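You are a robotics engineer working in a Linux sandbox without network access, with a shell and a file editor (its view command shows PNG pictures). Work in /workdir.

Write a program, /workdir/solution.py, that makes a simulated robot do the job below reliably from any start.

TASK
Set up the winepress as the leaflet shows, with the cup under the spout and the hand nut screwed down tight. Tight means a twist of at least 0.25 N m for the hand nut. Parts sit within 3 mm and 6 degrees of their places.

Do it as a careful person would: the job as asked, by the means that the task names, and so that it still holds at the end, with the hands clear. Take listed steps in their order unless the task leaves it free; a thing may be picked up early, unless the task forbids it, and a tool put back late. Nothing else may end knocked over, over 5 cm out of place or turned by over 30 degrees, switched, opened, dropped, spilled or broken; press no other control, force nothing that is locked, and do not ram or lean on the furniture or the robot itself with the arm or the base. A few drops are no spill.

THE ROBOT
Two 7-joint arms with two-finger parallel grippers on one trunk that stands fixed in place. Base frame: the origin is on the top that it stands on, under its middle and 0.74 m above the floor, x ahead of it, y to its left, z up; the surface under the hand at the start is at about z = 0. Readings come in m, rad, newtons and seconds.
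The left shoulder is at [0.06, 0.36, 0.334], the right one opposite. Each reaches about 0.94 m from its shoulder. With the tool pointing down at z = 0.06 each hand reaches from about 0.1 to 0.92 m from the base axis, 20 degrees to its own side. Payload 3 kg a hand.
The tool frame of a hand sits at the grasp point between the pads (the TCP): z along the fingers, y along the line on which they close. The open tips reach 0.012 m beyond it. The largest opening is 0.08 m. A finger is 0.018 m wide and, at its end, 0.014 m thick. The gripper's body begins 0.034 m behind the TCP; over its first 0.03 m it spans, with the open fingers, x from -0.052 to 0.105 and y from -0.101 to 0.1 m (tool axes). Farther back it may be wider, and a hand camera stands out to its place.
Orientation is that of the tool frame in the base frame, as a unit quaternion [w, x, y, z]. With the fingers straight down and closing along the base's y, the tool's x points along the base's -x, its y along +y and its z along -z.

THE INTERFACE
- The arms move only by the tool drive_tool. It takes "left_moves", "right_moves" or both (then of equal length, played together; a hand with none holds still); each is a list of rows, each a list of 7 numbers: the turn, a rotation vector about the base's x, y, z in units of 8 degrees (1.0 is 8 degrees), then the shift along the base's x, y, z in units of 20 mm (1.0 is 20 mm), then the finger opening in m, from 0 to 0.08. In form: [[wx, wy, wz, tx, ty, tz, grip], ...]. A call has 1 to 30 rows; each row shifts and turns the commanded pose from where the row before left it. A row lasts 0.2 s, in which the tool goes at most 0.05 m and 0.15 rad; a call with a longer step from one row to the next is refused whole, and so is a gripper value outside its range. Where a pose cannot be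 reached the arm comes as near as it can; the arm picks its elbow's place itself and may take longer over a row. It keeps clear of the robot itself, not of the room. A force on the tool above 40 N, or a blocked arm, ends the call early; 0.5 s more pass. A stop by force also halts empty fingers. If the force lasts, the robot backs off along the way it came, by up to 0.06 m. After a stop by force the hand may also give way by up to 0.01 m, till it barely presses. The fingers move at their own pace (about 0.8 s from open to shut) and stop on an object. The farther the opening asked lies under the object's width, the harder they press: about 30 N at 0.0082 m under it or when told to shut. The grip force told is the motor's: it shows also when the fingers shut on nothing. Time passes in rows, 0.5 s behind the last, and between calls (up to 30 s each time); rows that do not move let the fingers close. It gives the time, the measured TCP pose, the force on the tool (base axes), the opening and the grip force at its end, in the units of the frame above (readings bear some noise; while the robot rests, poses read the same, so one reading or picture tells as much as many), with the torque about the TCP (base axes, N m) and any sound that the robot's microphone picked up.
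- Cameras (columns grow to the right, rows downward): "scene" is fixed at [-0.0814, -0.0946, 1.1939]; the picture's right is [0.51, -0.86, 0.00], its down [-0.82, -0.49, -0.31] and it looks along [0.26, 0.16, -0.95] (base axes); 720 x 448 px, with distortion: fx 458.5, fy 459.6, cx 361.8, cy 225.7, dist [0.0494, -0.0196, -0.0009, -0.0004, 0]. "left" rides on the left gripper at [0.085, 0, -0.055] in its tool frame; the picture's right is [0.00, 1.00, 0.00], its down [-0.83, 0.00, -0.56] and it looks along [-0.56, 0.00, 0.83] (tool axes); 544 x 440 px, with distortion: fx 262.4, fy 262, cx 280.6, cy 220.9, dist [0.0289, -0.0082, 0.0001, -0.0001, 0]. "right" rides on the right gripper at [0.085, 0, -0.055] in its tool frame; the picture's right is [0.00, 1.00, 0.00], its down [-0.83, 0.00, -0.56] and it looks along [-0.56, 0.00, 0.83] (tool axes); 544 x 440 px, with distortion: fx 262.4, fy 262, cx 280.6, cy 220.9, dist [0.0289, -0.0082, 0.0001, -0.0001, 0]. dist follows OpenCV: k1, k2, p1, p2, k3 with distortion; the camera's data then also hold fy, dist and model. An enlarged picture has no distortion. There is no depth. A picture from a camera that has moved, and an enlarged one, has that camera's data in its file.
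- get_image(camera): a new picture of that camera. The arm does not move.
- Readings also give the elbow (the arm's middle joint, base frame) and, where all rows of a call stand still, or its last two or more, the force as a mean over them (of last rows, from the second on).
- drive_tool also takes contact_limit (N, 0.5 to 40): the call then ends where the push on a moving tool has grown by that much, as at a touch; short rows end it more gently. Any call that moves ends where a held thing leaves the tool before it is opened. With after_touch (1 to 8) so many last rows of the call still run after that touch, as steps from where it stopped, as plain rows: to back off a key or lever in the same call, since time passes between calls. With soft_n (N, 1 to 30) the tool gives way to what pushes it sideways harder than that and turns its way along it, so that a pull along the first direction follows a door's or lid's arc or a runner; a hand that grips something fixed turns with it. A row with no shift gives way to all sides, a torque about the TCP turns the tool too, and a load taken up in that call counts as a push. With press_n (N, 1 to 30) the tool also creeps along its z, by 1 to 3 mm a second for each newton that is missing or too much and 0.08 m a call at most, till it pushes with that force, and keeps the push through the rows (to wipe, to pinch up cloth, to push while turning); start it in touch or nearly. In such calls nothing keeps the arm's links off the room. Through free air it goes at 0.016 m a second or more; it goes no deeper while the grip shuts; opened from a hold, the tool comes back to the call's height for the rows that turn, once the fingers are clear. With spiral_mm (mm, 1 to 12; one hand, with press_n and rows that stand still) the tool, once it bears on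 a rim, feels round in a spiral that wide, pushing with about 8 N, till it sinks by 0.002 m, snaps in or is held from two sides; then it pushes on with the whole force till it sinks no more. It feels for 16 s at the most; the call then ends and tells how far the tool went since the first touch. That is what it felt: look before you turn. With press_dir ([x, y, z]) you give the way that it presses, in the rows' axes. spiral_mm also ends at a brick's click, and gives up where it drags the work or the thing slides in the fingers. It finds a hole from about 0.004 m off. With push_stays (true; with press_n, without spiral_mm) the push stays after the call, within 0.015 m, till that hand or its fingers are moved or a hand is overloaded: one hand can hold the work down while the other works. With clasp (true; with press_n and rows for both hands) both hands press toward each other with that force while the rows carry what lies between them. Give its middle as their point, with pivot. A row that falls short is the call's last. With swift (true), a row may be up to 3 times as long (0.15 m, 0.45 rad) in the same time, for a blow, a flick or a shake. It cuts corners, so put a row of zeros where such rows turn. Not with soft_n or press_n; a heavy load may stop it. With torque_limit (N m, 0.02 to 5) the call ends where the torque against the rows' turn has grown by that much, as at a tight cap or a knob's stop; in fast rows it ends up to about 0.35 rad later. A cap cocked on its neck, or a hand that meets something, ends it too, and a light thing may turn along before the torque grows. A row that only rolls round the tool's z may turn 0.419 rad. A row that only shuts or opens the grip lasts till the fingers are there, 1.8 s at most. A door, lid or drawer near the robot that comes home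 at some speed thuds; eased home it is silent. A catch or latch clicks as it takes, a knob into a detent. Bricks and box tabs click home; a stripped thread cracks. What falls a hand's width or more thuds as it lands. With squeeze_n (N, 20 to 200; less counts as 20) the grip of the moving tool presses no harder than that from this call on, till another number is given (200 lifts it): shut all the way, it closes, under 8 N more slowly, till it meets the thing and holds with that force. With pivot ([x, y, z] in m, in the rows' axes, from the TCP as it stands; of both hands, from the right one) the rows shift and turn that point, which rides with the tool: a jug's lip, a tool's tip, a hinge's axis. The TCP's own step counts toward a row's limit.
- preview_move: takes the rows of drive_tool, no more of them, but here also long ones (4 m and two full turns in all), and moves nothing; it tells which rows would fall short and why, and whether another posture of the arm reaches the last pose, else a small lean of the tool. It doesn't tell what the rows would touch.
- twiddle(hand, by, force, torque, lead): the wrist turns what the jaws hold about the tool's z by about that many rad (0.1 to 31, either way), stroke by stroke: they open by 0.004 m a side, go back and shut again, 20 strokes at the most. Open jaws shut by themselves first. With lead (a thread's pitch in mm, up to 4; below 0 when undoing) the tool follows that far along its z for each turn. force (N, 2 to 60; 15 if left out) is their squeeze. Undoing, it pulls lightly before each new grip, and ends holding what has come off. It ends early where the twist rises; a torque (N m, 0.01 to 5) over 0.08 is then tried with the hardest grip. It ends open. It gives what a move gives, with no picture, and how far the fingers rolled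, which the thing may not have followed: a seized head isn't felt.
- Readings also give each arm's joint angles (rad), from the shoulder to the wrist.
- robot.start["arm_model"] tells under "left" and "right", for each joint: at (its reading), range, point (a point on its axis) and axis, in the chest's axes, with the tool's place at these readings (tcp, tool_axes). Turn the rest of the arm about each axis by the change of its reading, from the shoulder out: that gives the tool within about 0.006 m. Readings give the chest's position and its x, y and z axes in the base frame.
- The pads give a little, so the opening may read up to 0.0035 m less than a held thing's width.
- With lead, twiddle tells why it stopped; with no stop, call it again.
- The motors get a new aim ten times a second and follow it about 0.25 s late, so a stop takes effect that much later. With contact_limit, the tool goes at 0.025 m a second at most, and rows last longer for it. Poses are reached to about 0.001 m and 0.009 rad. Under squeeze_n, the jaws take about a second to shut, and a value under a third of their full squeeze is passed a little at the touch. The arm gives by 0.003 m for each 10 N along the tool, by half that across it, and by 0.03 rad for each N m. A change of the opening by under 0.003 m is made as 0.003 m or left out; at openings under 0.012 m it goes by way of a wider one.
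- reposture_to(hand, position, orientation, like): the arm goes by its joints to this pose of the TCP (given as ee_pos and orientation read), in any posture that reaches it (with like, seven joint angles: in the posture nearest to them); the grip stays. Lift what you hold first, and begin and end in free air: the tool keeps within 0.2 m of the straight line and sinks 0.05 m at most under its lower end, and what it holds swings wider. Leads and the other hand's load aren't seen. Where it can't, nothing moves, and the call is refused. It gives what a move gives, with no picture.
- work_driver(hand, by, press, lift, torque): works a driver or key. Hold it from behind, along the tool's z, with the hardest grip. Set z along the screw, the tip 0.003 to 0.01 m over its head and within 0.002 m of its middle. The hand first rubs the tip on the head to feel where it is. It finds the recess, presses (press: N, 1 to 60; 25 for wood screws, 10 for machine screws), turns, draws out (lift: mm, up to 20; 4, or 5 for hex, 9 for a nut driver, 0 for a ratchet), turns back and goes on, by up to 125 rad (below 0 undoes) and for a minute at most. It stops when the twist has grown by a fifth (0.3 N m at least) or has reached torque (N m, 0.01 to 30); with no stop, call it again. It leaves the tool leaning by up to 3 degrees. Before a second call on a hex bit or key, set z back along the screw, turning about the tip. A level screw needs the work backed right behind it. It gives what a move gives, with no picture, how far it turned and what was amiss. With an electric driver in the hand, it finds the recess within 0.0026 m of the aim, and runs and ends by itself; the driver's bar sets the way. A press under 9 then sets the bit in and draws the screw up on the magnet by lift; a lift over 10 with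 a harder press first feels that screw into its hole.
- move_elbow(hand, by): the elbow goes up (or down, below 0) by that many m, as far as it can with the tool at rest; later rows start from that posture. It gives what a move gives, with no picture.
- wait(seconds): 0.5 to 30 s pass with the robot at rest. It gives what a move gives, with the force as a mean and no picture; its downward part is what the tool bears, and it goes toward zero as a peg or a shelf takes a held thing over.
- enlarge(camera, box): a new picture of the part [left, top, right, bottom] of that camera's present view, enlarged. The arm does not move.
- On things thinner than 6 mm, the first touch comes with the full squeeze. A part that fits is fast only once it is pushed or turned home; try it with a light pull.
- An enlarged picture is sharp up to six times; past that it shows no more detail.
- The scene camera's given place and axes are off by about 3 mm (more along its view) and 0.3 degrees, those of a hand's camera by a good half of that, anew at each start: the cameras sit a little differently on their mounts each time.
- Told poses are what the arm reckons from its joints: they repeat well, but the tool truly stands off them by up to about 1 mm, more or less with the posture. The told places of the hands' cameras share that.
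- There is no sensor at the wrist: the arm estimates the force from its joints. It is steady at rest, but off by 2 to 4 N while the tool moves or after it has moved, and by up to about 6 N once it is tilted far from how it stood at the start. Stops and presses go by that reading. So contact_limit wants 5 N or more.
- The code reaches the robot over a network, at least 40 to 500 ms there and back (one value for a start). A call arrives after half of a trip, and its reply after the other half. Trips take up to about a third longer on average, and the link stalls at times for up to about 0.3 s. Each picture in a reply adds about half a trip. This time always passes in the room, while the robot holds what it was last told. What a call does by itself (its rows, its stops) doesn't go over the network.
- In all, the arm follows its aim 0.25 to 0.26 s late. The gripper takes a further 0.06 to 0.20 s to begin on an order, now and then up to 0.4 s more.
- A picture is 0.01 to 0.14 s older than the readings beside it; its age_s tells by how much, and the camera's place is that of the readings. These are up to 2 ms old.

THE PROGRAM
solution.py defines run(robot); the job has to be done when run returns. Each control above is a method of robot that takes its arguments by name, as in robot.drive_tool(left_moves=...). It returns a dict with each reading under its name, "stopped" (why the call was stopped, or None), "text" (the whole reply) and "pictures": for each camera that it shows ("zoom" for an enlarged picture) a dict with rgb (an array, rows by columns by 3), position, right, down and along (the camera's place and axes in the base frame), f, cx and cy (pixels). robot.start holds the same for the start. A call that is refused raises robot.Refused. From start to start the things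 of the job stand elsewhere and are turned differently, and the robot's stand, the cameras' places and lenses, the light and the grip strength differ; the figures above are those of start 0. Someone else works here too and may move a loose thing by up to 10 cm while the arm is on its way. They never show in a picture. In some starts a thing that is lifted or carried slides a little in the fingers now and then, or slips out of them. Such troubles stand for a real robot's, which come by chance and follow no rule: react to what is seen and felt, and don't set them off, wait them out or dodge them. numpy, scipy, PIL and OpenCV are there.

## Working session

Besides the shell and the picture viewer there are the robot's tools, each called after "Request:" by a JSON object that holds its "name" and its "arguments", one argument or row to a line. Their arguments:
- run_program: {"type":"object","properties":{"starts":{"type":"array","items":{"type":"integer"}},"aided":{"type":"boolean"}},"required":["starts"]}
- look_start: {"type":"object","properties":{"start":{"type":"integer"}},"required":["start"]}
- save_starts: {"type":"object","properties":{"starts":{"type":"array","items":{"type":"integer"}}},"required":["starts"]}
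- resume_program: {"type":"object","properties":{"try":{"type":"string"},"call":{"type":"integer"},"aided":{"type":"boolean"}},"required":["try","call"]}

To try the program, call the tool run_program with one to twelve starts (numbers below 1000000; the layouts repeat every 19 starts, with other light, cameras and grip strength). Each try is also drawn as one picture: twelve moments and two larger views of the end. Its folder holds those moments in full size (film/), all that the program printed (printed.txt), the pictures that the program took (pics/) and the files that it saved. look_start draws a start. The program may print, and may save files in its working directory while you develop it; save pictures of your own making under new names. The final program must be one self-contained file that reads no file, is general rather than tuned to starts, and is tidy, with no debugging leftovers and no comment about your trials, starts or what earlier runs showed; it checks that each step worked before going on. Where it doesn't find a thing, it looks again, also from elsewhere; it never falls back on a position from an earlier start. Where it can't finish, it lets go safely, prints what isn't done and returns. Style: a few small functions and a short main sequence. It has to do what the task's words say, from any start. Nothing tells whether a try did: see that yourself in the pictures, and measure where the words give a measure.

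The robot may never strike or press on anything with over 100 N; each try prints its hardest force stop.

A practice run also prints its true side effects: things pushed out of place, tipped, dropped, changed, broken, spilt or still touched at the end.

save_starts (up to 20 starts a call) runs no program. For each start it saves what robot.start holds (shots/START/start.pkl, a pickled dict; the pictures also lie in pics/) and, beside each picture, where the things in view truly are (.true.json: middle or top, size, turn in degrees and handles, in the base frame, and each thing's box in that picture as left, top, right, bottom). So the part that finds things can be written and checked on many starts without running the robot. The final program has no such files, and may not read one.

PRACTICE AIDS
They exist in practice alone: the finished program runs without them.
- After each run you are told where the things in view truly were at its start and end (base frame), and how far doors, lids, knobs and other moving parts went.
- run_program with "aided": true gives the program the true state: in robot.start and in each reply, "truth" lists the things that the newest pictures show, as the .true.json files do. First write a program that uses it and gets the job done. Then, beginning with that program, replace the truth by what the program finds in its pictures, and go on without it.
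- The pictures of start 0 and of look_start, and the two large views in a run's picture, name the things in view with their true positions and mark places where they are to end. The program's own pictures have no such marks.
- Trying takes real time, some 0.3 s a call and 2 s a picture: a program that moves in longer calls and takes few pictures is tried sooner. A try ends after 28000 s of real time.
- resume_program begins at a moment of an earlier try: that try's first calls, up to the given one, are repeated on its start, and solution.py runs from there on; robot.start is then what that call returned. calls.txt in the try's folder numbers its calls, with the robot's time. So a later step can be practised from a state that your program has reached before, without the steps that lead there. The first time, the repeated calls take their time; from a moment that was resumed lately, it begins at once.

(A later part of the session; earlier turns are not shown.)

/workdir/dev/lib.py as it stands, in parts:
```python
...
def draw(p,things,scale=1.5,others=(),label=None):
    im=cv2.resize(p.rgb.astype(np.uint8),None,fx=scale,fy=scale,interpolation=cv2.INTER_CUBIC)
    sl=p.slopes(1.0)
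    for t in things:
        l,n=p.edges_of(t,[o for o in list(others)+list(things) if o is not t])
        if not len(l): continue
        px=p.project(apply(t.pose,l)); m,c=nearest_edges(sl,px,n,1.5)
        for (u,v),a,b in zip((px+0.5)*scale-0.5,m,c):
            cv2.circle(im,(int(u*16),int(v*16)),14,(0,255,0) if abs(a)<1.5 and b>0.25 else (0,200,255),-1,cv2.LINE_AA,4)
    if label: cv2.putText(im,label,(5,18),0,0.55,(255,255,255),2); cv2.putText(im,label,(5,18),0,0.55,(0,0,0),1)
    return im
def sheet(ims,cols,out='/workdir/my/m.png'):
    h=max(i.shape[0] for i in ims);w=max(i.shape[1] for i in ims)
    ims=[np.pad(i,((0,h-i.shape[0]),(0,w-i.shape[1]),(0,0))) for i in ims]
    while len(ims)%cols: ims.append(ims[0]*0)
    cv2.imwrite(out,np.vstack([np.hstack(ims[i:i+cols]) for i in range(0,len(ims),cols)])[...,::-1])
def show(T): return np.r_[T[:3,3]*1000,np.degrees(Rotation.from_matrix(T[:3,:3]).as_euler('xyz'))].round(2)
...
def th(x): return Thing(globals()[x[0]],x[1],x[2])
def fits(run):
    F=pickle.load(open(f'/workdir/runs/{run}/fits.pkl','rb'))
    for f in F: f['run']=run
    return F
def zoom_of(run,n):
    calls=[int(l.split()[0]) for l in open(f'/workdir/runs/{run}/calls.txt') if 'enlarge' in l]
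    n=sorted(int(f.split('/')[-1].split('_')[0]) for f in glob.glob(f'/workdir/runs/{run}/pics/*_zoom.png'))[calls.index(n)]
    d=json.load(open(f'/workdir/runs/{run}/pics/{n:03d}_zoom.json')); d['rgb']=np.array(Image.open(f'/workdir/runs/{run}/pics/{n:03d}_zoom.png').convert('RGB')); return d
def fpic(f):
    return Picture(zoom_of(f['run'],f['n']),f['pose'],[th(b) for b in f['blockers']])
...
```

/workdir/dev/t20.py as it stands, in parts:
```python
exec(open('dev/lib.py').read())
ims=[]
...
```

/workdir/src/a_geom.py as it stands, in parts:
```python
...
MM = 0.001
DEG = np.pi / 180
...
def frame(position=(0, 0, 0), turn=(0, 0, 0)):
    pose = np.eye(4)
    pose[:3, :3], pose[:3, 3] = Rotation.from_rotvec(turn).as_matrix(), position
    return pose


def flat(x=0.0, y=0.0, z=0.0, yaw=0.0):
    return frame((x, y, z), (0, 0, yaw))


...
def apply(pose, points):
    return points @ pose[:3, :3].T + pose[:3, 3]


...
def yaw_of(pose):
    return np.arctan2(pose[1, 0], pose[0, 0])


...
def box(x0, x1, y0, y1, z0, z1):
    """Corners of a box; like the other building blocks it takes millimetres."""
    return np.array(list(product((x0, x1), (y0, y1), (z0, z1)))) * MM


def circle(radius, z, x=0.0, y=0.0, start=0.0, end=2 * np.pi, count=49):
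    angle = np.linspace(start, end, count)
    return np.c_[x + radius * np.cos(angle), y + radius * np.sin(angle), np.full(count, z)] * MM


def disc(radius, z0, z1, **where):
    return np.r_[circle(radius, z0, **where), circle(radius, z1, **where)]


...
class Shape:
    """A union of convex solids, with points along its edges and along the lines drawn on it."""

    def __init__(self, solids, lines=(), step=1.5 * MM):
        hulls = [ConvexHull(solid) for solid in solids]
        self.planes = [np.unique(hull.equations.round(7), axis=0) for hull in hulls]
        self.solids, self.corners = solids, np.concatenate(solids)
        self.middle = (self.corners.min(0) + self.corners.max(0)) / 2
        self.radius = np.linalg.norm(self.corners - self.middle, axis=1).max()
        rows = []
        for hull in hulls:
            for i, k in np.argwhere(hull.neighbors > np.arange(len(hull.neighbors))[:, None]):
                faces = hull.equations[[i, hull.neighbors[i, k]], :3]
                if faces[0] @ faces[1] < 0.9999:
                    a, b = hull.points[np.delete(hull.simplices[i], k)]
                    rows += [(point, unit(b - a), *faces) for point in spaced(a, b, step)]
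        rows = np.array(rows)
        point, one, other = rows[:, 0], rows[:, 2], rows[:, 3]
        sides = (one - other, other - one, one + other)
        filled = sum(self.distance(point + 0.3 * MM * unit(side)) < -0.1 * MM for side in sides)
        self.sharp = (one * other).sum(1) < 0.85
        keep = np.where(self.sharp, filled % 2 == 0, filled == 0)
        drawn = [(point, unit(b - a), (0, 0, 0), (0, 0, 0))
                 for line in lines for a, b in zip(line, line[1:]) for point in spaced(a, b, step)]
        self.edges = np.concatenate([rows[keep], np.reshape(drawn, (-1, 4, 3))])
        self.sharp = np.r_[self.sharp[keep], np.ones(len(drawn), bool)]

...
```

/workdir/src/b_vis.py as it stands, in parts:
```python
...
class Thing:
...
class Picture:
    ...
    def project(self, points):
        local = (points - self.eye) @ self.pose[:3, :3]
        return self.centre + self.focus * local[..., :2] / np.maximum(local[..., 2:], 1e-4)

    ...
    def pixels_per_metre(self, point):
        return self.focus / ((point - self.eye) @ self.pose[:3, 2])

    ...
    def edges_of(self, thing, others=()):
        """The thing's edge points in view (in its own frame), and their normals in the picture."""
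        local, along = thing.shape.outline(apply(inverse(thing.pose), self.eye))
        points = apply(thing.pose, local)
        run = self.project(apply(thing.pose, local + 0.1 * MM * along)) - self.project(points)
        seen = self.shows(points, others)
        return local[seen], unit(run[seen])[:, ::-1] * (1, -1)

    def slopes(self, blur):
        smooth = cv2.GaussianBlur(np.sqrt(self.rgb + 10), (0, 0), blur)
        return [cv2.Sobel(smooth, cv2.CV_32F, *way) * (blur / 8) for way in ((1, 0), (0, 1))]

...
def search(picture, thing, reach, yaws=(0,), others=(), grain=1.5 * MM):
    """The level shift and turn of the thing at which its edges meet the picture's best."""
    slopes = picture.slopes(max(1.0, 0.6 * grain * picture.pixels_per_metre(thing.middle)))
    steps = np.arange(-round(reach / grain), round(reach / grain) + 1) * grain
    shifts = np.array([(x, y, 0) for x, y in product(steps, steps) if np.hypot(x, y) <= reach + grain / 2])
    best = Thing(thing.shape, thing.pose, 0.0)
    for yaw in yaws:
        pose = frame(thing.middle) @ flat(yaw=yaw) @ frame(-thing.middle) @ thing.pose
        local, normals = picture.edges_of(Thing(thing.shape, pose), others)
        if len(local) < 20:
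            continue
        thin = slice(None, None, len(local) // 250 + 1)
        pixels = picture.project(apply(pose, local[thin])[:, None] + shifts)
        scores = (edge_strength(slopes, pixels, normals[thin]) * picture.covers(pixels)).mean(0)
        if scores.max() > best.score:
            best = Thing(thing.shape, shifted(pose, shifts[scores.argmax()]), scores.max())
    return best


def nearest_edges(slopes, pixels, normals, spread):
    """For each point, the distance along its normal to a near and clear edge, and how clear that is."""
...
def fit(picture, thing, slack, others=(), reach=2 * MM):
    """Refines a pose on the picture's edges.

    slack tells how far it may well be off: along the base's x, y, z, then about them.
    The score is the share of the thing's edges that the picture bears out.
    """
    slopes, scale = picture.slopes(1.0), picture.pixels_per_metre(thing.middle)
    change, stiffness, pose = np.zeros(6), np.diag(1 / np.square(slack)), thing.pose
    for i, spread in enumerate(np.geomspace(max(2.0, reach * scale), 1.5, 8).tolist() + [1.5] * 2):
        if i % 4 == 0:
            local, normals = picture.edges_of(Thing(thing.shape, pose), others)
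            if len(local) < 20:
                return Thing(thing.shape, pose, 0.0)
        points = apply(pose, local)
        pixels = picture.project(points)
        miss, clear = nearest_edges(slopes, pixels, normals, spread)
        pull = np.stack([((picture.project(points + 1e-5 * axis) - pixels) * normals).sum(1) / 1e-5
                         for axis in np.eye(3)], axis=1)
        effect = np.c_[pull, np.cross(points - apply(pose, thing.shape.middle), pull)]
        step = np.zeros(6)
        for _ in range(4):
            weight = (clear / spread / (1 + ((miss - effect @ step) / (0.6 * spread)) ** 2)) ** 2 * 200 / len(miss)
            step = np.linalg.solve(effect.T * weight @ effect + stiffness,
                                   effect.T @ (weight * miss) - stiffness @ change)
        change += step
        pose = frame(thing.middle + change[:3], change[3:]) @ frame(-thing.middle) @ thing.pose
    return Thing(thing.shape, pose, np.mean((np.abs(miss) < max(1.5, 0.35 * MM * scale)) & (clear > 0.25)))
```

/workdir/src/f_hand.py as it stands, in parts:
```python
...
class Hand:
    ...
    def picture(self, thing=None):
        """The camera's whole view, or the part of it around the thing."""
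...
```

View /workdir/my/m.png

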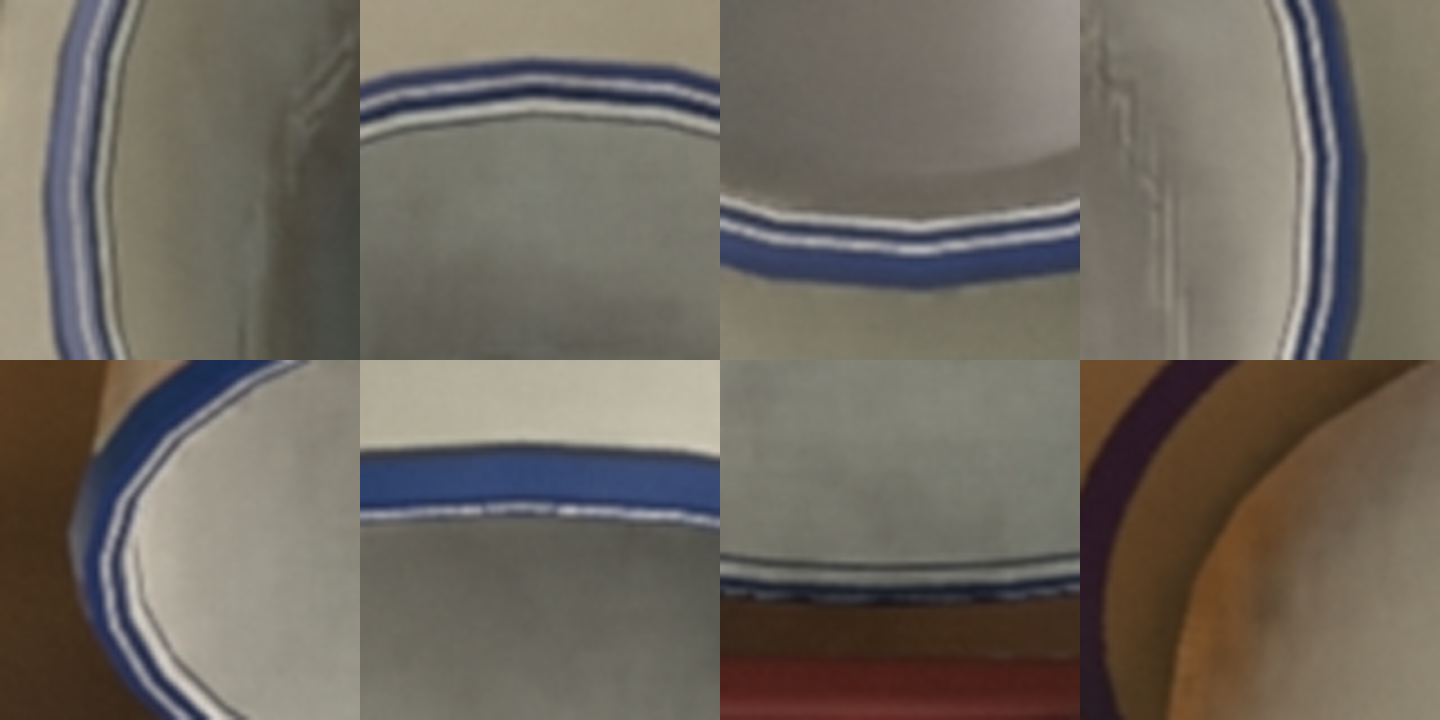

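```bash
cd /workdir; export OMP_NUM_THREADS=1 OPENBLAS_NUM_THREADS=1
python - <<'E'
import re
p='src/a_geom.py'; s=open(p).read()
s=s.replace('''    """A union of convex solids, with points along its edges and along the lines drawn on it."""

    def __init__(self, solids, lines=(), step=1.5 * MM):
''','''    """A union of convex solids, with points along its edges and along the lines drawn on it.

    detail is the size of fine markings that are to be blurred away when it is looked for.
    """

    def __init__(self, solids, lines=(), step=1.5 * MM, detail=0.0):
''')
s=s.replace("self.solids, self.corners = solids, np.concatenate(solids)","self.solids, self.corners, self.detail = solids, np.concatenate(solids), detail")
open(p,'w').write(s)
p='src/b_vis.py'; s=open(p).read()
s=s.replace('''    slopes, scale = picture.slopes(1.0), picture.pixels_per_metre(thing.middle)
    change, stiffness, pose = np.zeros(6), np.diag(1 / np.square(slack)), thing.pose
    for i, spread in enumerate(np.geomspace(max(2.0, reach * scale), 1.5, 8).tolist() + [1.5] * 2):
''','''    scale = picture.pixels_per_metre(thing.middle)
    slopes = picture.slopes(np.clip(thing.shape.detail * scale, 1, 5))
    change, stiffness, pose = np.zeros(6), np.diag(1 / np.square(slack)), thing.pose
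    for i, spread in enumerate(np.geomspace(np.clip(reach * scale, 2, 30), 1.5, 8).tolist() + [1.5] * 2):
''')
open(p,'w').write(s)
E
cat > dev/opt.py <<'E'
exec(open('dev/lib.py').read())
def records(name, runs, whos=None, least=0.7):
    out={}
    for run in runs:
        for f in fits(run):
            if f['result'][0]==name and f['result'][2]>least and (not whos or f['who'] in whos):
                k=(run,f['n'])
                if k not in out or f['result'][2]>out[k]['result'][2]: out[k]=f
    R=list(out.values())
    for f in R:
        f['p']=fpic(f); f['o']=[th(o) for o in f['others']]; f['T']=f['result'][1]
        cache={}; orig=f['p'].slopes
        f['p'].slopes=(lambda b,c=cache,o=orig: c.setdefault(round(float(b),1),None) or c.__setitem__(round(float(b),1),o(b)) or c[round(float(b),1)])
    return R
def quality(f,shape,reach=1*MM,keep=False,slack=None):
    p=f['p']; t=fit(p,Thing(shape,f['T']),slack or f['slack'],f['o'],reach)
    if keep: f['T']=t.pose
    l,n=p.edges_of(t,f['o']); sc=p.pixels_per_metre(t.middle)
    if len(l)<20: return 0,t
    m,c=nearest_edges(p.slopes(np.clip(shape.detail*sc,1,5)),p.project(apply(t.pose,l)),n,max(1.5,0.7*MM*sc))
    return np.mean((c>0.2)*np.exp(-0.5*(m/sc/(0.35*MM))**2)),t
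def descend(build,x,R,steps=(0.6,0.3,0.15),fixed=()):
    x=np.array(x,float); ev=lambda x,keep=False:(lambda s:np.mean([quality(f,s,keep=keep)[0] for f in R]))(build(*x))
    for st in steps:
        for rep in range(2):
            ev(x,True); b=ev(x); moved=False
            for i in range(len(x)):
                if i in fixed: continue
                for sg in (1,-1):
                    ok=False
                    while True:
                        y=x.copy(); y[i]+=sg*st
                        try: v=ev(y)
                        except Exception: break
                        if v>b+3e-4: x,b,ok,moved=y,v,True,True
                        else: break
                    if ok: break
            print(st,x.round(2),round(b,4),flush=True)
            if not moved: break
    return x
E
cat > dev/t21.py <<'E'
exec(open('dev/opt.py').read())
R=records('BLOCK',['013_start1','013_start2'],least=0.8); print(len(R)); R=R[::2]
def build(L,W,H,d,a,b,c,e):
    return Shape([box(-L,L,-W,W,d,H-d),*[np.r_[box(*wide,-W,W,low,low),box(*narrow,-W,W,high,high)] for wide,narrow in (((-a,a),(-b,b)),((c,L),(e,L)),((-c,-L),(-e,-L))) for low,high in ((d,0),(H-d,H))]])
descend(build,[50,10,26,4,19.3,17.7,40.7,42.5],R,(0.4,0.2))
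E
cat > dev/t22.py <<'E'
exec(open('dev/opt.py').read())
R=records('CUP',['013_start0','013_start1','013_start2'],least=0.6); print(len(R))
def build(ro,zo,hz,rt,ri,rb,zb,det):
    return Shape([np.r_[circle(rb,0),disc(28.9,zb,zo-hz)],np.r_[disc(ro,zo-hz,zo+hz),circle(rt,40)]],[circle(ri,40)],detail=det*MM/2)
def build(ro,zl,zt,ri,zi,rb,zb,det):
    return Shape([np.r_[circle(rb,0),disc(28.9,zb,zl+0.5)],disc(ro,zl,zt)],[circle(ri,zi)],detail=det*MM/2)
for f in R:
    if f['who']=='look_at_load': f['slack']=[5*MM,5*MM,1*MM,0.7*DEG,0.7*DEG,8*DEG]
s=build(29.6,37.6,39.6,27.7,40,27,2,1.0)
for f in R: quality(f,s,2*MM,True)
x=descend(build,[29.6,37.6,39.6,27.7,40,27,2,1.0],R,(0.4,0.2))
s=build(*x); ims=[]
for f in R:
    q,t=quality(f,s,2*MM,True); print(f['run'],f['n'],f['who'],round(q,2),round(t.score,2),show(t.pose))
    ims.append(draw(f['p'],[t],1.0,f['o']))
sheet(ims[1::3],3)
E
(timeout 560 python dev/t21.py > my/t21.txt 2>&1 &) ; timeout 560 python dev/t22.py; cat my/t21.txt
```

```text
28
0.4 [29.6 37.6 39.6 27.7 39.2 27.8  2.4  0.2] 0.8041
0.4 [28.8 37.2 40.  27.7 39.2 28.6  2.4  0.2] 0.8537
0.2 [29.  37.2 39.8 27.7 39.2 28.6  2.8  0.2] 0.86
0.2 [29.  37.2 39.6 27.7 39.2 28.6  3.   0.4] 0.8627
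013_start0 47 scan 0.65 0.87 [644.6   68.08  -0.34   0.06   0.04   4.78]
013_start0 60 pick 0.86 0.88 [ 643.35   67.53   -0.21   -0.05    0.06 -111.05]
013_start0 65 look_at_load 0.91 0.94 [ -19.46   25.36   -1.94  -89.54    0.02 -136.31]
013_start0 69 look_at_load 0.88 0.96 [ -23.     24.3    -1.92  -91.19    0.08 -129.49]
013_start0 79 look_at_load 0.98 1.0 [ -27.66   23.85   -1.46  -90.18   -0.   -129.45]
013_start0 90 pick 0.76 0.75 [ 640.89 -151.41   -0.57    0.04    0.06 -143.94]
013_start0 95 look_at_load 0.74 0.77 [  6.6   30.09  -0.95 -89.94   0.   154.21]
013_start0 99 look_at_load 0.82 0.83 [  8.32  28.96   1.17 -89.81   0.   154.26]
013_start0 102 look_at_load 0.81 0.83 [  8.1   29.15   1.08 -89.95  -0.   155.39]
013_start0 105 look_at_load 0.81 0.82 [  7.61  28.76   1.38 -89.92  -0.02 155.17]
013_start0 113 check_seat 0.91 0.97 [395.4  -94.62  10.22   0.02  -1.49  90.75]
013_start0 118 pick 0.98 0.99 [395.66 -97.13   8.87  -0.04  -0.01 -51.86]
013_start1 74 scan 0.67 0.84 [ 524.02 -304.78   -0.38   -0.02    0.03    4.45]
013_start1 80 pick 0.87 0.89 [ 523.24 -305.58   -0.51   -0.05    0.     54.31]
013_start1 85 look_at_load 0.98 1.0 [ -19.74   23.23    0.21  -90.17   -0.02 -135.21]
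013_start1 91 look_at_load 0.94 1.0 [ -25.64   20.94   -0.2   -89.57   -0.07 -130.62]
013_start1 94 look_at_load 0.91 0.94 [ -20.33   21.4    -0.84  -88.97    0.03 -139.78]
013_start1 97 look_at_load 0.93 0.99 [ -21.49   23.03   -0.97  -89.29    0.15 -139.64]
013_start1 100 look_at_load 0.93 1.0 [ -21.29   22.79   -0.72  -89.45    0.25 -139.8 ]
013_start1 107 check_seat 0.96 1.0 [ 395.75  -95.68    8.92   -2.03    2.6  -111.19]
013_start2 48 scan 0.63 0.76 [628.84 -42.05  -0.16  -0.01   0.03 -20.92]
013_start2 61 pick 0.83 0.86 [ 626.24  -38.14   -0.73   -0.      0.09 -111.82]
013_start2 66 look_at_load 0.93 1.0 [ -22.47   24.22    0.07  -89.83   -0.01 -130.9 ]
013_start2 70 look_at_load 0.98 1.0 [ -28.41   16.3    -0.24  -89.56   -0.03 -113.53]
013_start2 73 look_at_load 0.87 0.96 [ -22.04   23.4    -1.3   -88.63   -0.01 -132.8 ]
013_start2 76 look_at_load 0.9 0.96 [ -27.27   11.04   -0.67  -89.18   -0.06 -106.77]
013_start2 79 look_at_load 0.86 0.96 [ -21.21   23.35   -1.46  -88.61    0.16 -133.17]
013_start2 87 check_seat 0.97 0.97 [ 396.55  -96.4     9.72   -0.08    0.63 -129.26]
61
0.4 [50.  10.  25.6  3.6 19.3 17.7 40.7 42.5] 0.8339
0.4 [50.  10.  25.6  3.6 19.3 17.7 40.7 42.5] 0.8343
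0.2 [50.  10.  25.8  3.6 19.5 17.7 40.9 42.5] 0.8408
```

```bash
cd /workdir; export OMP_NUM_THREADS=1 OPENBLAS_NUM_THREADS=1; cat > dev/t20.py <<'E'
exec(open('dev/lib.py').read())
ims=[]
for run,n in (('013_start0',60),('013_start0',113),('013_start2',70)):
    rgb=zoom_of(run,n)['rgb']
    ims+= [cv2.medianBlur(rgb,9), cv2.morphologyEx(rgb,cv2.MORPH_OPEN,cv2.getStructuringElement(cv2.MORPH_ELLIPSE,(7,7)))]
    f=np.log(cv2.GaussianBlur(rgb.astype(np.float32),(0,0),2)+5); b=np.clip((f[...,2]-f[...,0])*250+100,0,255).astype(np.uint8)
    ims.append(np.dstack([b]*3))
sheet(ims,3)
E
python dev/t20.py
```

```text
(no output)
```

View /workdir/my/m.png

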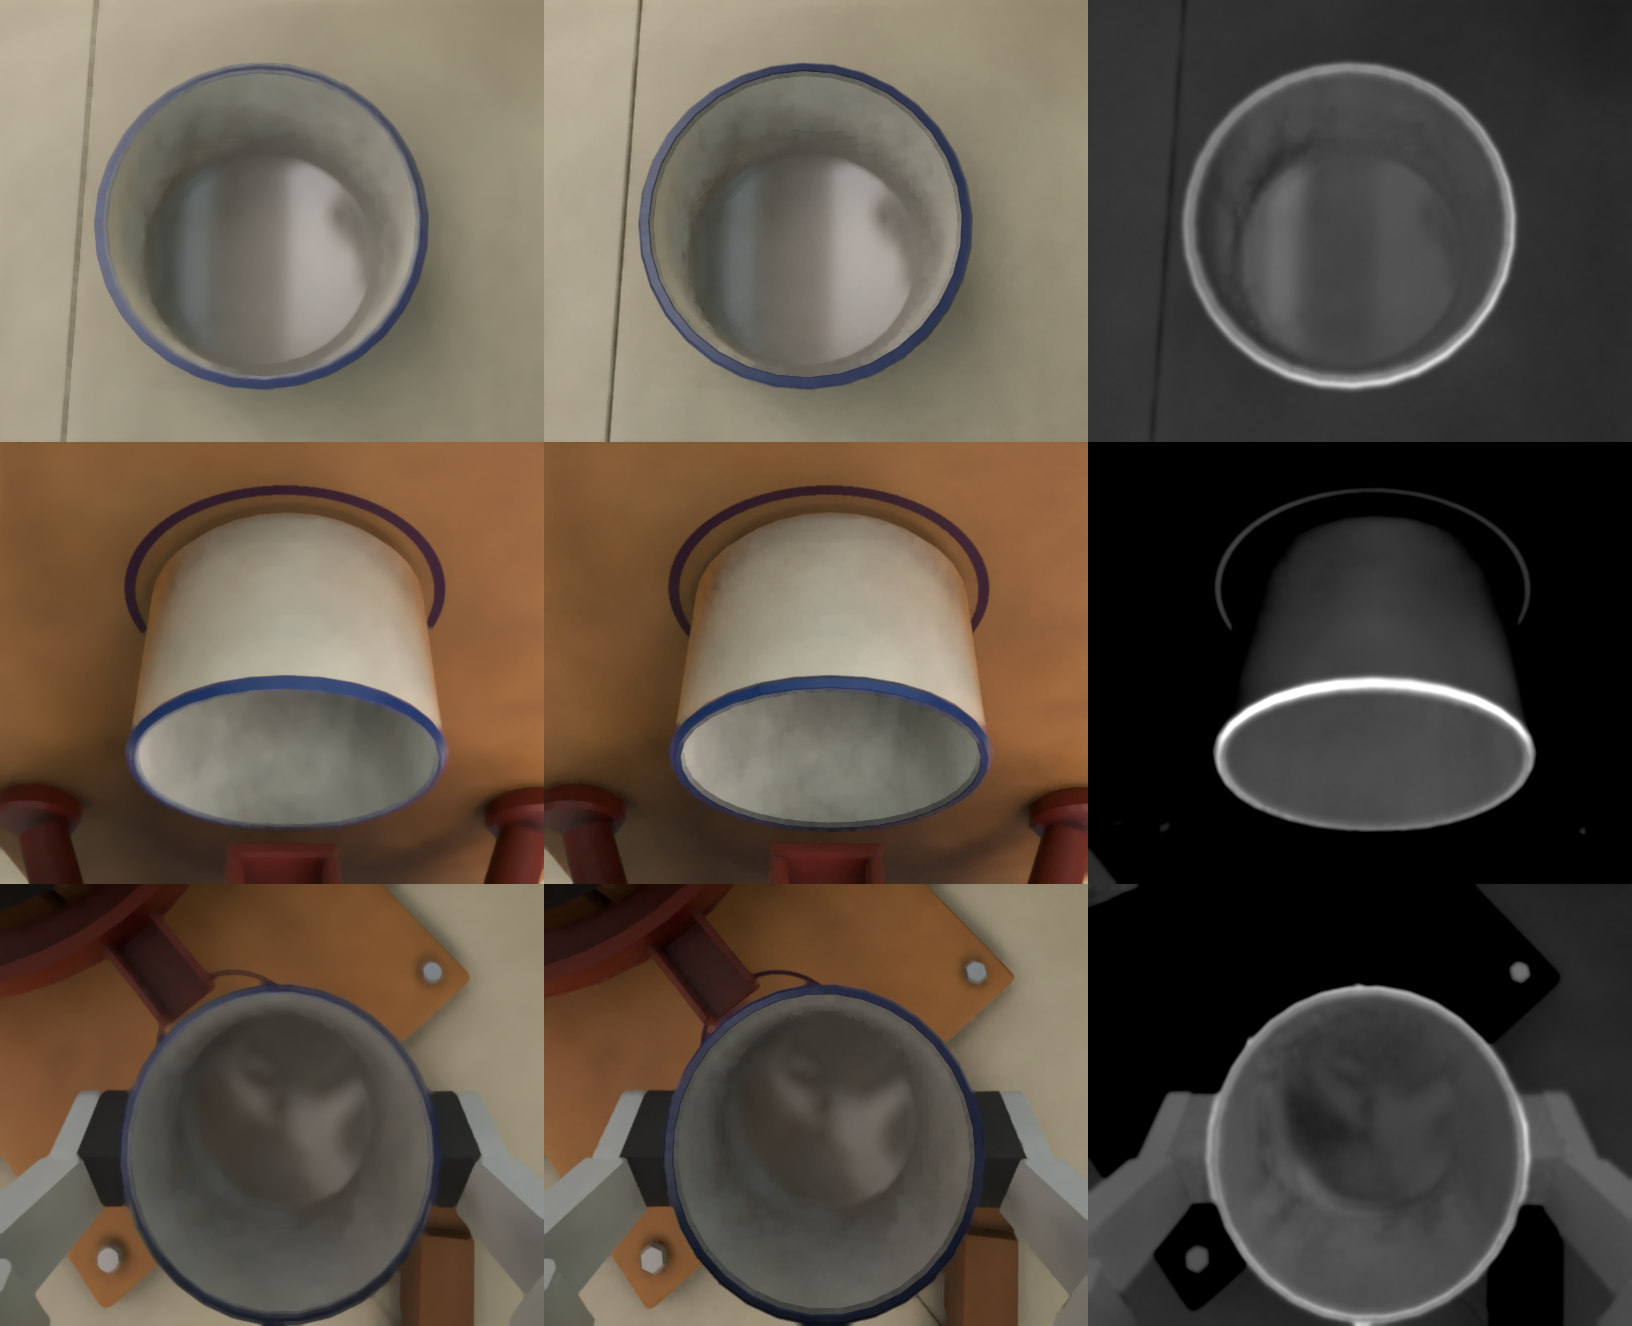

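```bash
cd /workdir; export OMP_NUM_THREADS=1 OPENBLAS_NUM_THREADS=1
python - <<'E'
p='src/a_geom.py'; s=open(p).read()
s=s.replace("detail is the size of fine markings that are to be blurred away when it is looked for.","glints is the width of the thin bright lines on it, which are not to be taken for edges.")
s=s.replace("detail=0.0","glints=0.0").replace("self.detail = solids, np.concatenate(solids), detail","self.glints = solids, np.concatenate(solids), glints")
open(p,'w').write(s)
p='src/b_vis.py'; s=open(p).read()
s=s.replace('''    def slopes(self, blur):
        smooth = cv2.GaussianBlur(np.sqrt(self.rgb + 10), (0, 0), blur)
''','''    def slopes(self, thing, grain=0.0):
        """The colours' slopes along the rows and columns, fit for finding the thing to within the grain."""
        scale = np.clip(self.pixels_per_metre(thing.middle), 0, 12 / MM)
        blur, glints = max(1.0, 0.6 * grain * scale), 2 * round(thing.shape.glints * scale / 2) + 1
        plain = cv2.morphologyEx(self.rgb, cv2.MORPH_OPEN, cv2.getStructuringElement(cv2.MORPH_ELLIPSE, (glints, glints)))
        smooth = cv2.GaussianBlur(np.sqrt(plain + 10), (0, 0), blur)
''')
s=s.replace("    slopes = picture.slopes(max(1.0, 0.6 * grain * picture.pixels_per_metre(thing.middle)))\n","    slopes = picture.slopes(thing, grain)\n")
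s=s.replace('''    scale = picture.pixels_per_metre(thing.middle)
    slopes = picture.slopes(np.clip(thing.shape.detail * scale, 1, 5))
''','''    slopes, scale = picture.slopes(thing), picture.pixels_per_metre(thing.middle)
''')
open(p,'w').write(s)
p='dev/lib.py'; s=open(p).read()
s=s.replace("    sl=p.slopes(1.0)\n    for t in things:\n","    for t in things:\n        sl=p.slopes(t)\n")
open(p,'w').write(s)
p='dev/opt.py'; s=open(p).read()
s=s.replace("(lambda b,c=cache,o=orig: c.setdefault(round(float(b),1),None) or c.__setitem__(round(float(b),1),o(b)) or c[round(float(b),1)])","(lambda t,g=0,c=cache,o=orig: c.get((t.shape.glints,g)) or c.setdefault((t.shape.glints,g),o(t,g)))")
s=s.replace("p.slopes(np.clip(shape.detail*sc,1,5))","p.slopes(t)")
open(p,'w').write(s)
E
cat > dev/t22.py <<'E'
exec(open('dev/opt.py').read())
R=records('CUP',['013_start0','013_start1','013_start2'],least=0.6); print(len(R))
def build(ro,zl,zt,ri,zi,rb,zb):
    return Shape([np.r_[circle(rb,0),disc(28.9,zb,zl+0.5)],np.r_[circle(ro-0.6,zl),disc(ro,zl+0.6,zt-0.6),circle(ro-0.6,zt)]],[circle(ri,zi)],glints=1.2*MM)
for f in R:
    if f['who']=='look_at_load':
        f['slack']=[5*MM,5*MM,1*MM,0.7*DEG,0.7*DEG,0.5*DEG]
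first={}
for f in sorted(R,key=lambda f:f['n']):
    if f['who']=='look_at_load':
        T=f['T']; want={'013_start0':-135 if f['n']<90 else 155,'013_start1':-135,'013_start2':-135}[f['run']]
        m=apply(T,np.array([0,0,0.04])); d=want*DEG-yaw_of(T)
        f['T']=frame(m)@flat(yaw=d)@frame(-m)@T
x0=[29.7,37.4,40,27.8,40,27,2]
s=build(*x0)
for f in R:
    f['T']=search(f['p'],Thing(s,f['T']),4*MM,(0,),f['o'],0.7*MM).pose; quality(f,s,1*MM,True)
x=descend(build,x0,R,(0.4,0.2))
s=build(*x); ims=[]
for f in R:
    q,t=quality(f,s,2*MM,True); tr=[np.array(c['centre']) for c in f['truth'] if c['name']=='enamel cup']
    print(f['run'],f['n'],f['who'],round(q,2),round(t.score,2),show(t.pose),((tr[0]-t.middle)*1000).round(1) if tr and f['who']!='look_at_load' else '')
    ims.append(draw(f['p'],[t],1.0,f['o']))
sheet(ims[1::3],3)
E
timeout 560 python dev/t22.py
```

```text
28
0.4 [29.7 37.8 40.  27.4 40.4 25.8  2. ] 0.6903
0.4 [29.7 38.2 40.  27.4 40.4 25.8  2. ] 0.6974
0.2 [29.7 38.2 39.8 27.4 40.4 25.8  2.2] 0.7014
0.2 [29.7 38.2 39.8 27.4 40.4 25.8  2.2] 0.7018
013_start0 47 scan 0.62 0.79 [643.99  68.48  -0.3    0.07   0.1    6.81] [-2.  -0.5  0.4]
013_start0 60 pick 0.7 0.67 [643.54  67.63   0.23  -0.03   0.03 -82.46] [-1.6  0.4 -0.1]
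013_start0 65 look_at_load 0.58 0.53 [ -20.52   27.19   -1.05  -90.46    0.06 -135.4 ] 
013_start0 69 look_at_load 0.53 0.5 [ -21.54   27.43   -1.12  -89.94    0.01 -134.81] 
013_start0 79 look_at_load 0.73 0.68 [ -21.26   22.96   -1.41  -90.17   -0.03 -134.24] 
013_start0 90 pick 0.66 0.63 [ 641.13 -150.47   -0.5    -0.03    0.06 -131.05] [-0.1  2.5  0.6]
013_start0 95 look_at_load 0.5 0.45 [ 10.31  28.99   0.05 -90.26  -0.01 155.15] 
013_start0 99 look_at_load 0.56 0.5 [  9.4   28.67   1.62 -89.94  -0.03 156.05] 
013_start0 102 look_at_load 0.6 0.55 [ 10.11  28.58   1.37 -89.96  -0.03 155.66] 
013_start0 105 look_at_load 0.59 0.55 [  9.64  28.15   1.7  -89.93  -0.04 155.48] 
013_start0 113 check_seat 0.64 0.64 [395.49 -96.4   11.21   0.05   0.27  88.61] [-1.5 -1.7  0.9]
013_start0 118 pick 0.74 0.73 [395.96 -97.68  10.78  -0.05  -0.   -66.12] [-2.  -0.3  1.3]
013_start1 74 scan 0.6 0.78 [ 524.27 -304.11   -0.32    0.      0.04   -3.18] [-0.3  0.1  0.4]
013_start1 80 pick 0.8 0.82 [ 523.38 -304.93   -0.2    -0.02   -0.01   67.93] [0.6 0.9 0.3]
013_start1 85 look_at_load 0.78 0.77 [ -18.89   22.8     0.17  -89.97   -0.01 -135.08] 
013_start1 91 look_at_load 0.8 0.81 [ -21.02   20.24   -0.01  -90.07    0.02 -134.9 ] 
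013_start1 94 look_at_load 0.77 0.78 [ -21.13   19.93    0.17  -90.47   -0.   -134.95] 
013_start1 97 look_at_load 0.79 0.79 [ -20.98   20.23    0.26  -90.46   -0.01 -134.93] 
013_start1 100 look_at_load 0.77 0.75 [ -20.97   19.86    0.28  -90.21    0.12 -134.8 ] 
013_start1 107 check_seat 0.66 0.64 [ 390.58  -98.82   10.99   -6.66   -3.83 -112.05] [2.8 1.5 1.3]
013_start2 48 scan 0.57 0.71 [628.73 -41.43  -0.19   0.05   0.02  36.01] [-1.7  3.4  0.3]
013_start2 61 pick 0.78 0.81 [ 626.15  -38.79   -0.28    0.     -0.   -120.46] [0.8 0.8 0.4]
013_start2 66 look_at_load 0.78 0.77 [ -18.32   23.31    0.1   -89.86    0.01 -134.76] 
013_start2 70 look_at_load 0.8 0.79 [ -18.02   23.2     0.08  -90.07   -0.04 -134.7 ] 
013_start2 73 look_at_load 0.81 0.84 [ -18.31   23.39   -0.27  -89.97    0.01 -134.83] 
013_start2 76 look_at_load 0.79 0.8 [ -17.95   23.01   -0.5   -90.04    0.02 -134.83] 
013_start2 79 look_at_load 0.8 0.82 [ -17.8    23.21   -0.47  -89.96    0.01 -134.72] 
013_start2 87 check_seat 0.78 0.78 [ 396.16  -96.93   11.64   -0.07    0.97 -132.16] [0.  1.2 0.5]
```

View /workdir/my/m.png

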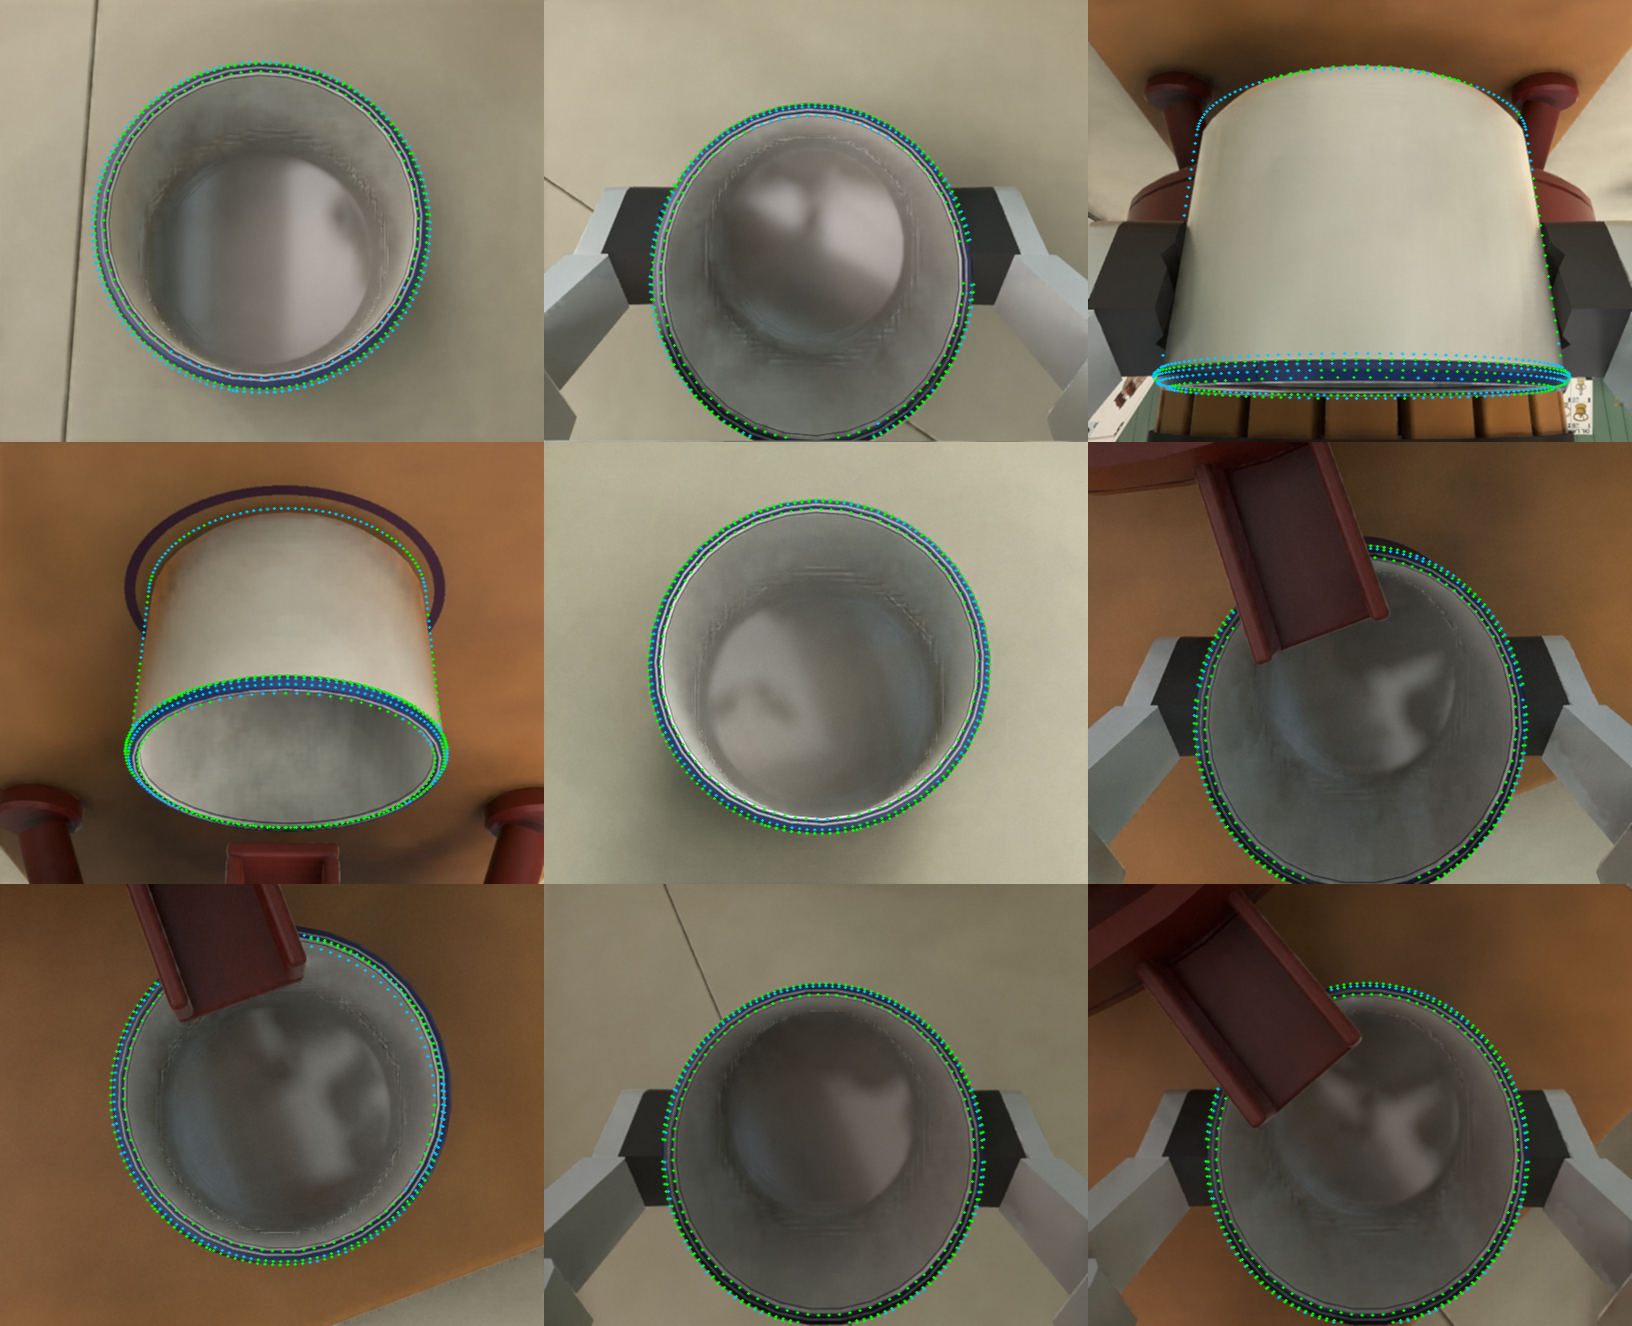

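```bash
cd /workdir; export OMP_NUM_THREADS=1 OPENBLAS_NUM_THREADS=1
cat > dev/t22.py <<'E'
exec(open('dev/opt.py').read())
R=records('CUP',['013_start0','013_start1','013_start2'],least=0.6); print(len(R))
def build(rc,zc,rr,ri,zi,rb,rt,z0):
    return Shape([np.r_[circle(rb,z0,count=33),circle(rt,zc,count=33)],np.concatenate([circle(rc+rr*np.cos(a),zc+rr*np.sin(a),count=33) for a in np.arange(-75,76,30)*DEG])],[circle(ri,zi)],glints=1.2*MM)
for f in R:
    if f['who']=='look_at_load':
        f['slack']=[5*MM,5*MM,1*MM,0.7*DEG,0.7*DEG,0.5*DEG]
    else: f['slack']=[5*MM,5*MM,.3*MM,0.1*DEG,0.1*DEG,0.5*DEG]; f['T']=flat(*f['T'][:2,3],0 if f['T'][2,3]<0.005 else 0.012)
for f in sorted(R,key=lambda f:f['n']):
    if f['who']=='look_at_load':
        T=f['T']; want={'013_start0':-135 if f['n']<90 else 155,'013_start1':-135,'013_start2':-135}[f['run']]
        m=apply(T,np.array([0,0,0.04])); d=want*DEG-yaw_of(T)
        f['T']=frame(m)@flat(yaw=d)@frame(-m)@T
x0=[28.5,39,1.2,27.6,40,27.3,28.8,0.3]
s=build(*x0)
for f in R:
    f['T']=search(f['p'],Thing(s,f['T']),5*MM,(0,),f['o'],0.7*MM).pose; quality(f,s,1*MM,True)
x=descend(build,x0,R,(0.4,0.2))
s=build(*x); ims=[]
for f in R:
    f['T']=search(f['p'],Thing(s,f['T']),6*MM,(0,),f['o'],0.7*MM).pose
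    q,t=quality(f,s,1*MM,True); tr=[np.array(c['centre']) for c in f['truth'] if c['name']=='enamel cup']
    print(f['run'],f['n'],f['who'],round(q,2),round(t.score,2),show(t.pose),((tr[0]-t.middle)*1000).round(1) if tr and f['who']!='look_at_load' else '')
    ims.append(draw(f['p'],[t],1.0,f['o']))
sheet(ims[1::3],3)
E
timeout 560 python dev/t22.py
```

```text
28
0.4 [28.5 39.   1.2 27.6 40.  28.1 29.2  0.7] 0.8422
0.4 [28.5 39.   1.2 27.6 40.  28.1 29.2  0.7] 0.8489
0.2 [28.5 39.   1.2 27.6 40.  28.1 29.2  0.7] 0.8519
013_start0 47 scan 0.67 0.78 [643.93  68.49  -0.46   0.03   0.05   0.04] [-1.9 -0.5  0. ]
013_start0 60 pick 0.99 1.0 [643.55  68.06  -1.4   -0.08   0.02   1.49] [-1.6 -0.1  1. ]
013_start0 65 look_at_load 0.92 0.98 [ -20.     25.6    -1.67  -90.25   -0.36 -135.18] 
013_start0 69 look_at_load 0.64 0.64 [ -21.8    27.54   -1.42  -89.38   -0.21 -134.82] 
013_start0 79 look_at_load 0.85 0.88 [ -25.96   26.25   -1.74  -89.48    0.79 -134.9 ] 
013_start0 90 pick 0.72 0.77 [ 640.98 -150.7    -0.87    0.08   -0.07    0.13] [0.  2.7 0.4]
013_start0 95 look_at_load 0.58 0.53 [  7.2   31.3   -1.08 -89.86  -0.01 155.8 ] 
013_start0 99 look_at_load 0.72 0.71 [  9.86  28.1    1.37 -89.92   0.07 154.67] 
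013_start0 102 look_at_load 0.78 0.79 [  9.58  28.94   1.2  -89.95   0.05 154.99] 
013_start0 105 look_at_load 0.79 0.8 [  9.08  28.55   1.54 -89.9    0.02 154.83] 
013_start0 113 check_seat 0.94 0.99 [395.45 -96.33  11.85   0.16   0.02   0.05] [-1.5 -1.6 -0.3]
013_start0 118 pick 0.92 0.93 [395.95 -97.73  10.91  -0.02   0.02   0.26] [-2.  -0.3  0.7]
013_start1 74 scan 0.67 0.83 [ 524.5  -304.15   -0.47    0.02   -0.01    0.04] [-0.5  0.2  0. ]
013_start1 80 pick 0.97 1.0 [ 523.32 -304.87   -0.28    0.      0.01    0.62] [ 0.7  0.9 -0.2]
013_start1 85 look_at_load 0.93 0.99 [ -19.     22.9     0.2   -90.18    0.26 -135.04] 
013_start1 91 look_at_load 0.96 1.0 [ -26.29   23.12    0.21  -90.46    0.29 -134.8 ] 
013_start1 94 look_at_load 0.94 0.97 [ -26.46   22.95    0.22  -90.59    0.39 -135.02] 
013_start1 97 look_at_load 0.96 1.0 [ -26.4    23.19    0.28  -90.61    0.14 -134.88] 
013_start1 100 look_at_load 0.96 1.0 [ -26.43   22.81    0.43  -90.56   -0.38 -134.61] 
013_start1 107 check_seat 0.89 0.89 [395.71 -97.88  11.93   0.02  -0.01  -0.35] [ 0.3  0.9 -0.4]
013_start2 48 scan 0.73 0.81 [628.94 -41.56  -0.3    0.09  -0.02   0.11] [-1.9  3.6 -0.1]
013_start2 61 pick 0.98 1.0 [626.1  -38.88  -0.56  -0.03  -0.01   0.93] [0.9 0.9 0.1]
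013_start2 66 look_at_load 0.93 0.97 [ -18.57   23.53   -0.14  -89.27   -1.29 -134.66] 
013_start2 70 look_at_load 0.96 1.0 [ -23.22   26.37   -0.09  -89.92   -0.9  -134.73] 
013_start2 73 look_at_load 0.95 1.0 [ -23.53   26.55   -0.45  -89.77   -1.02 -134.81] 
013_start2 76 look_at_load 0.96 1.0 [ -23.22   26.17   -0.63  -89.93   -1.24 -134.76] 
013_start2 79 look_at_load 0.95 1.0 [ -23.03   26.39   -0.56  -89.91   -0.89 -134.7 ] 
013_start2 87 check_seat 0.93 0.94 [395.77 -97.29  11.52  -0.02   0.01   0.23] [0.2 1.3 0.1]
```

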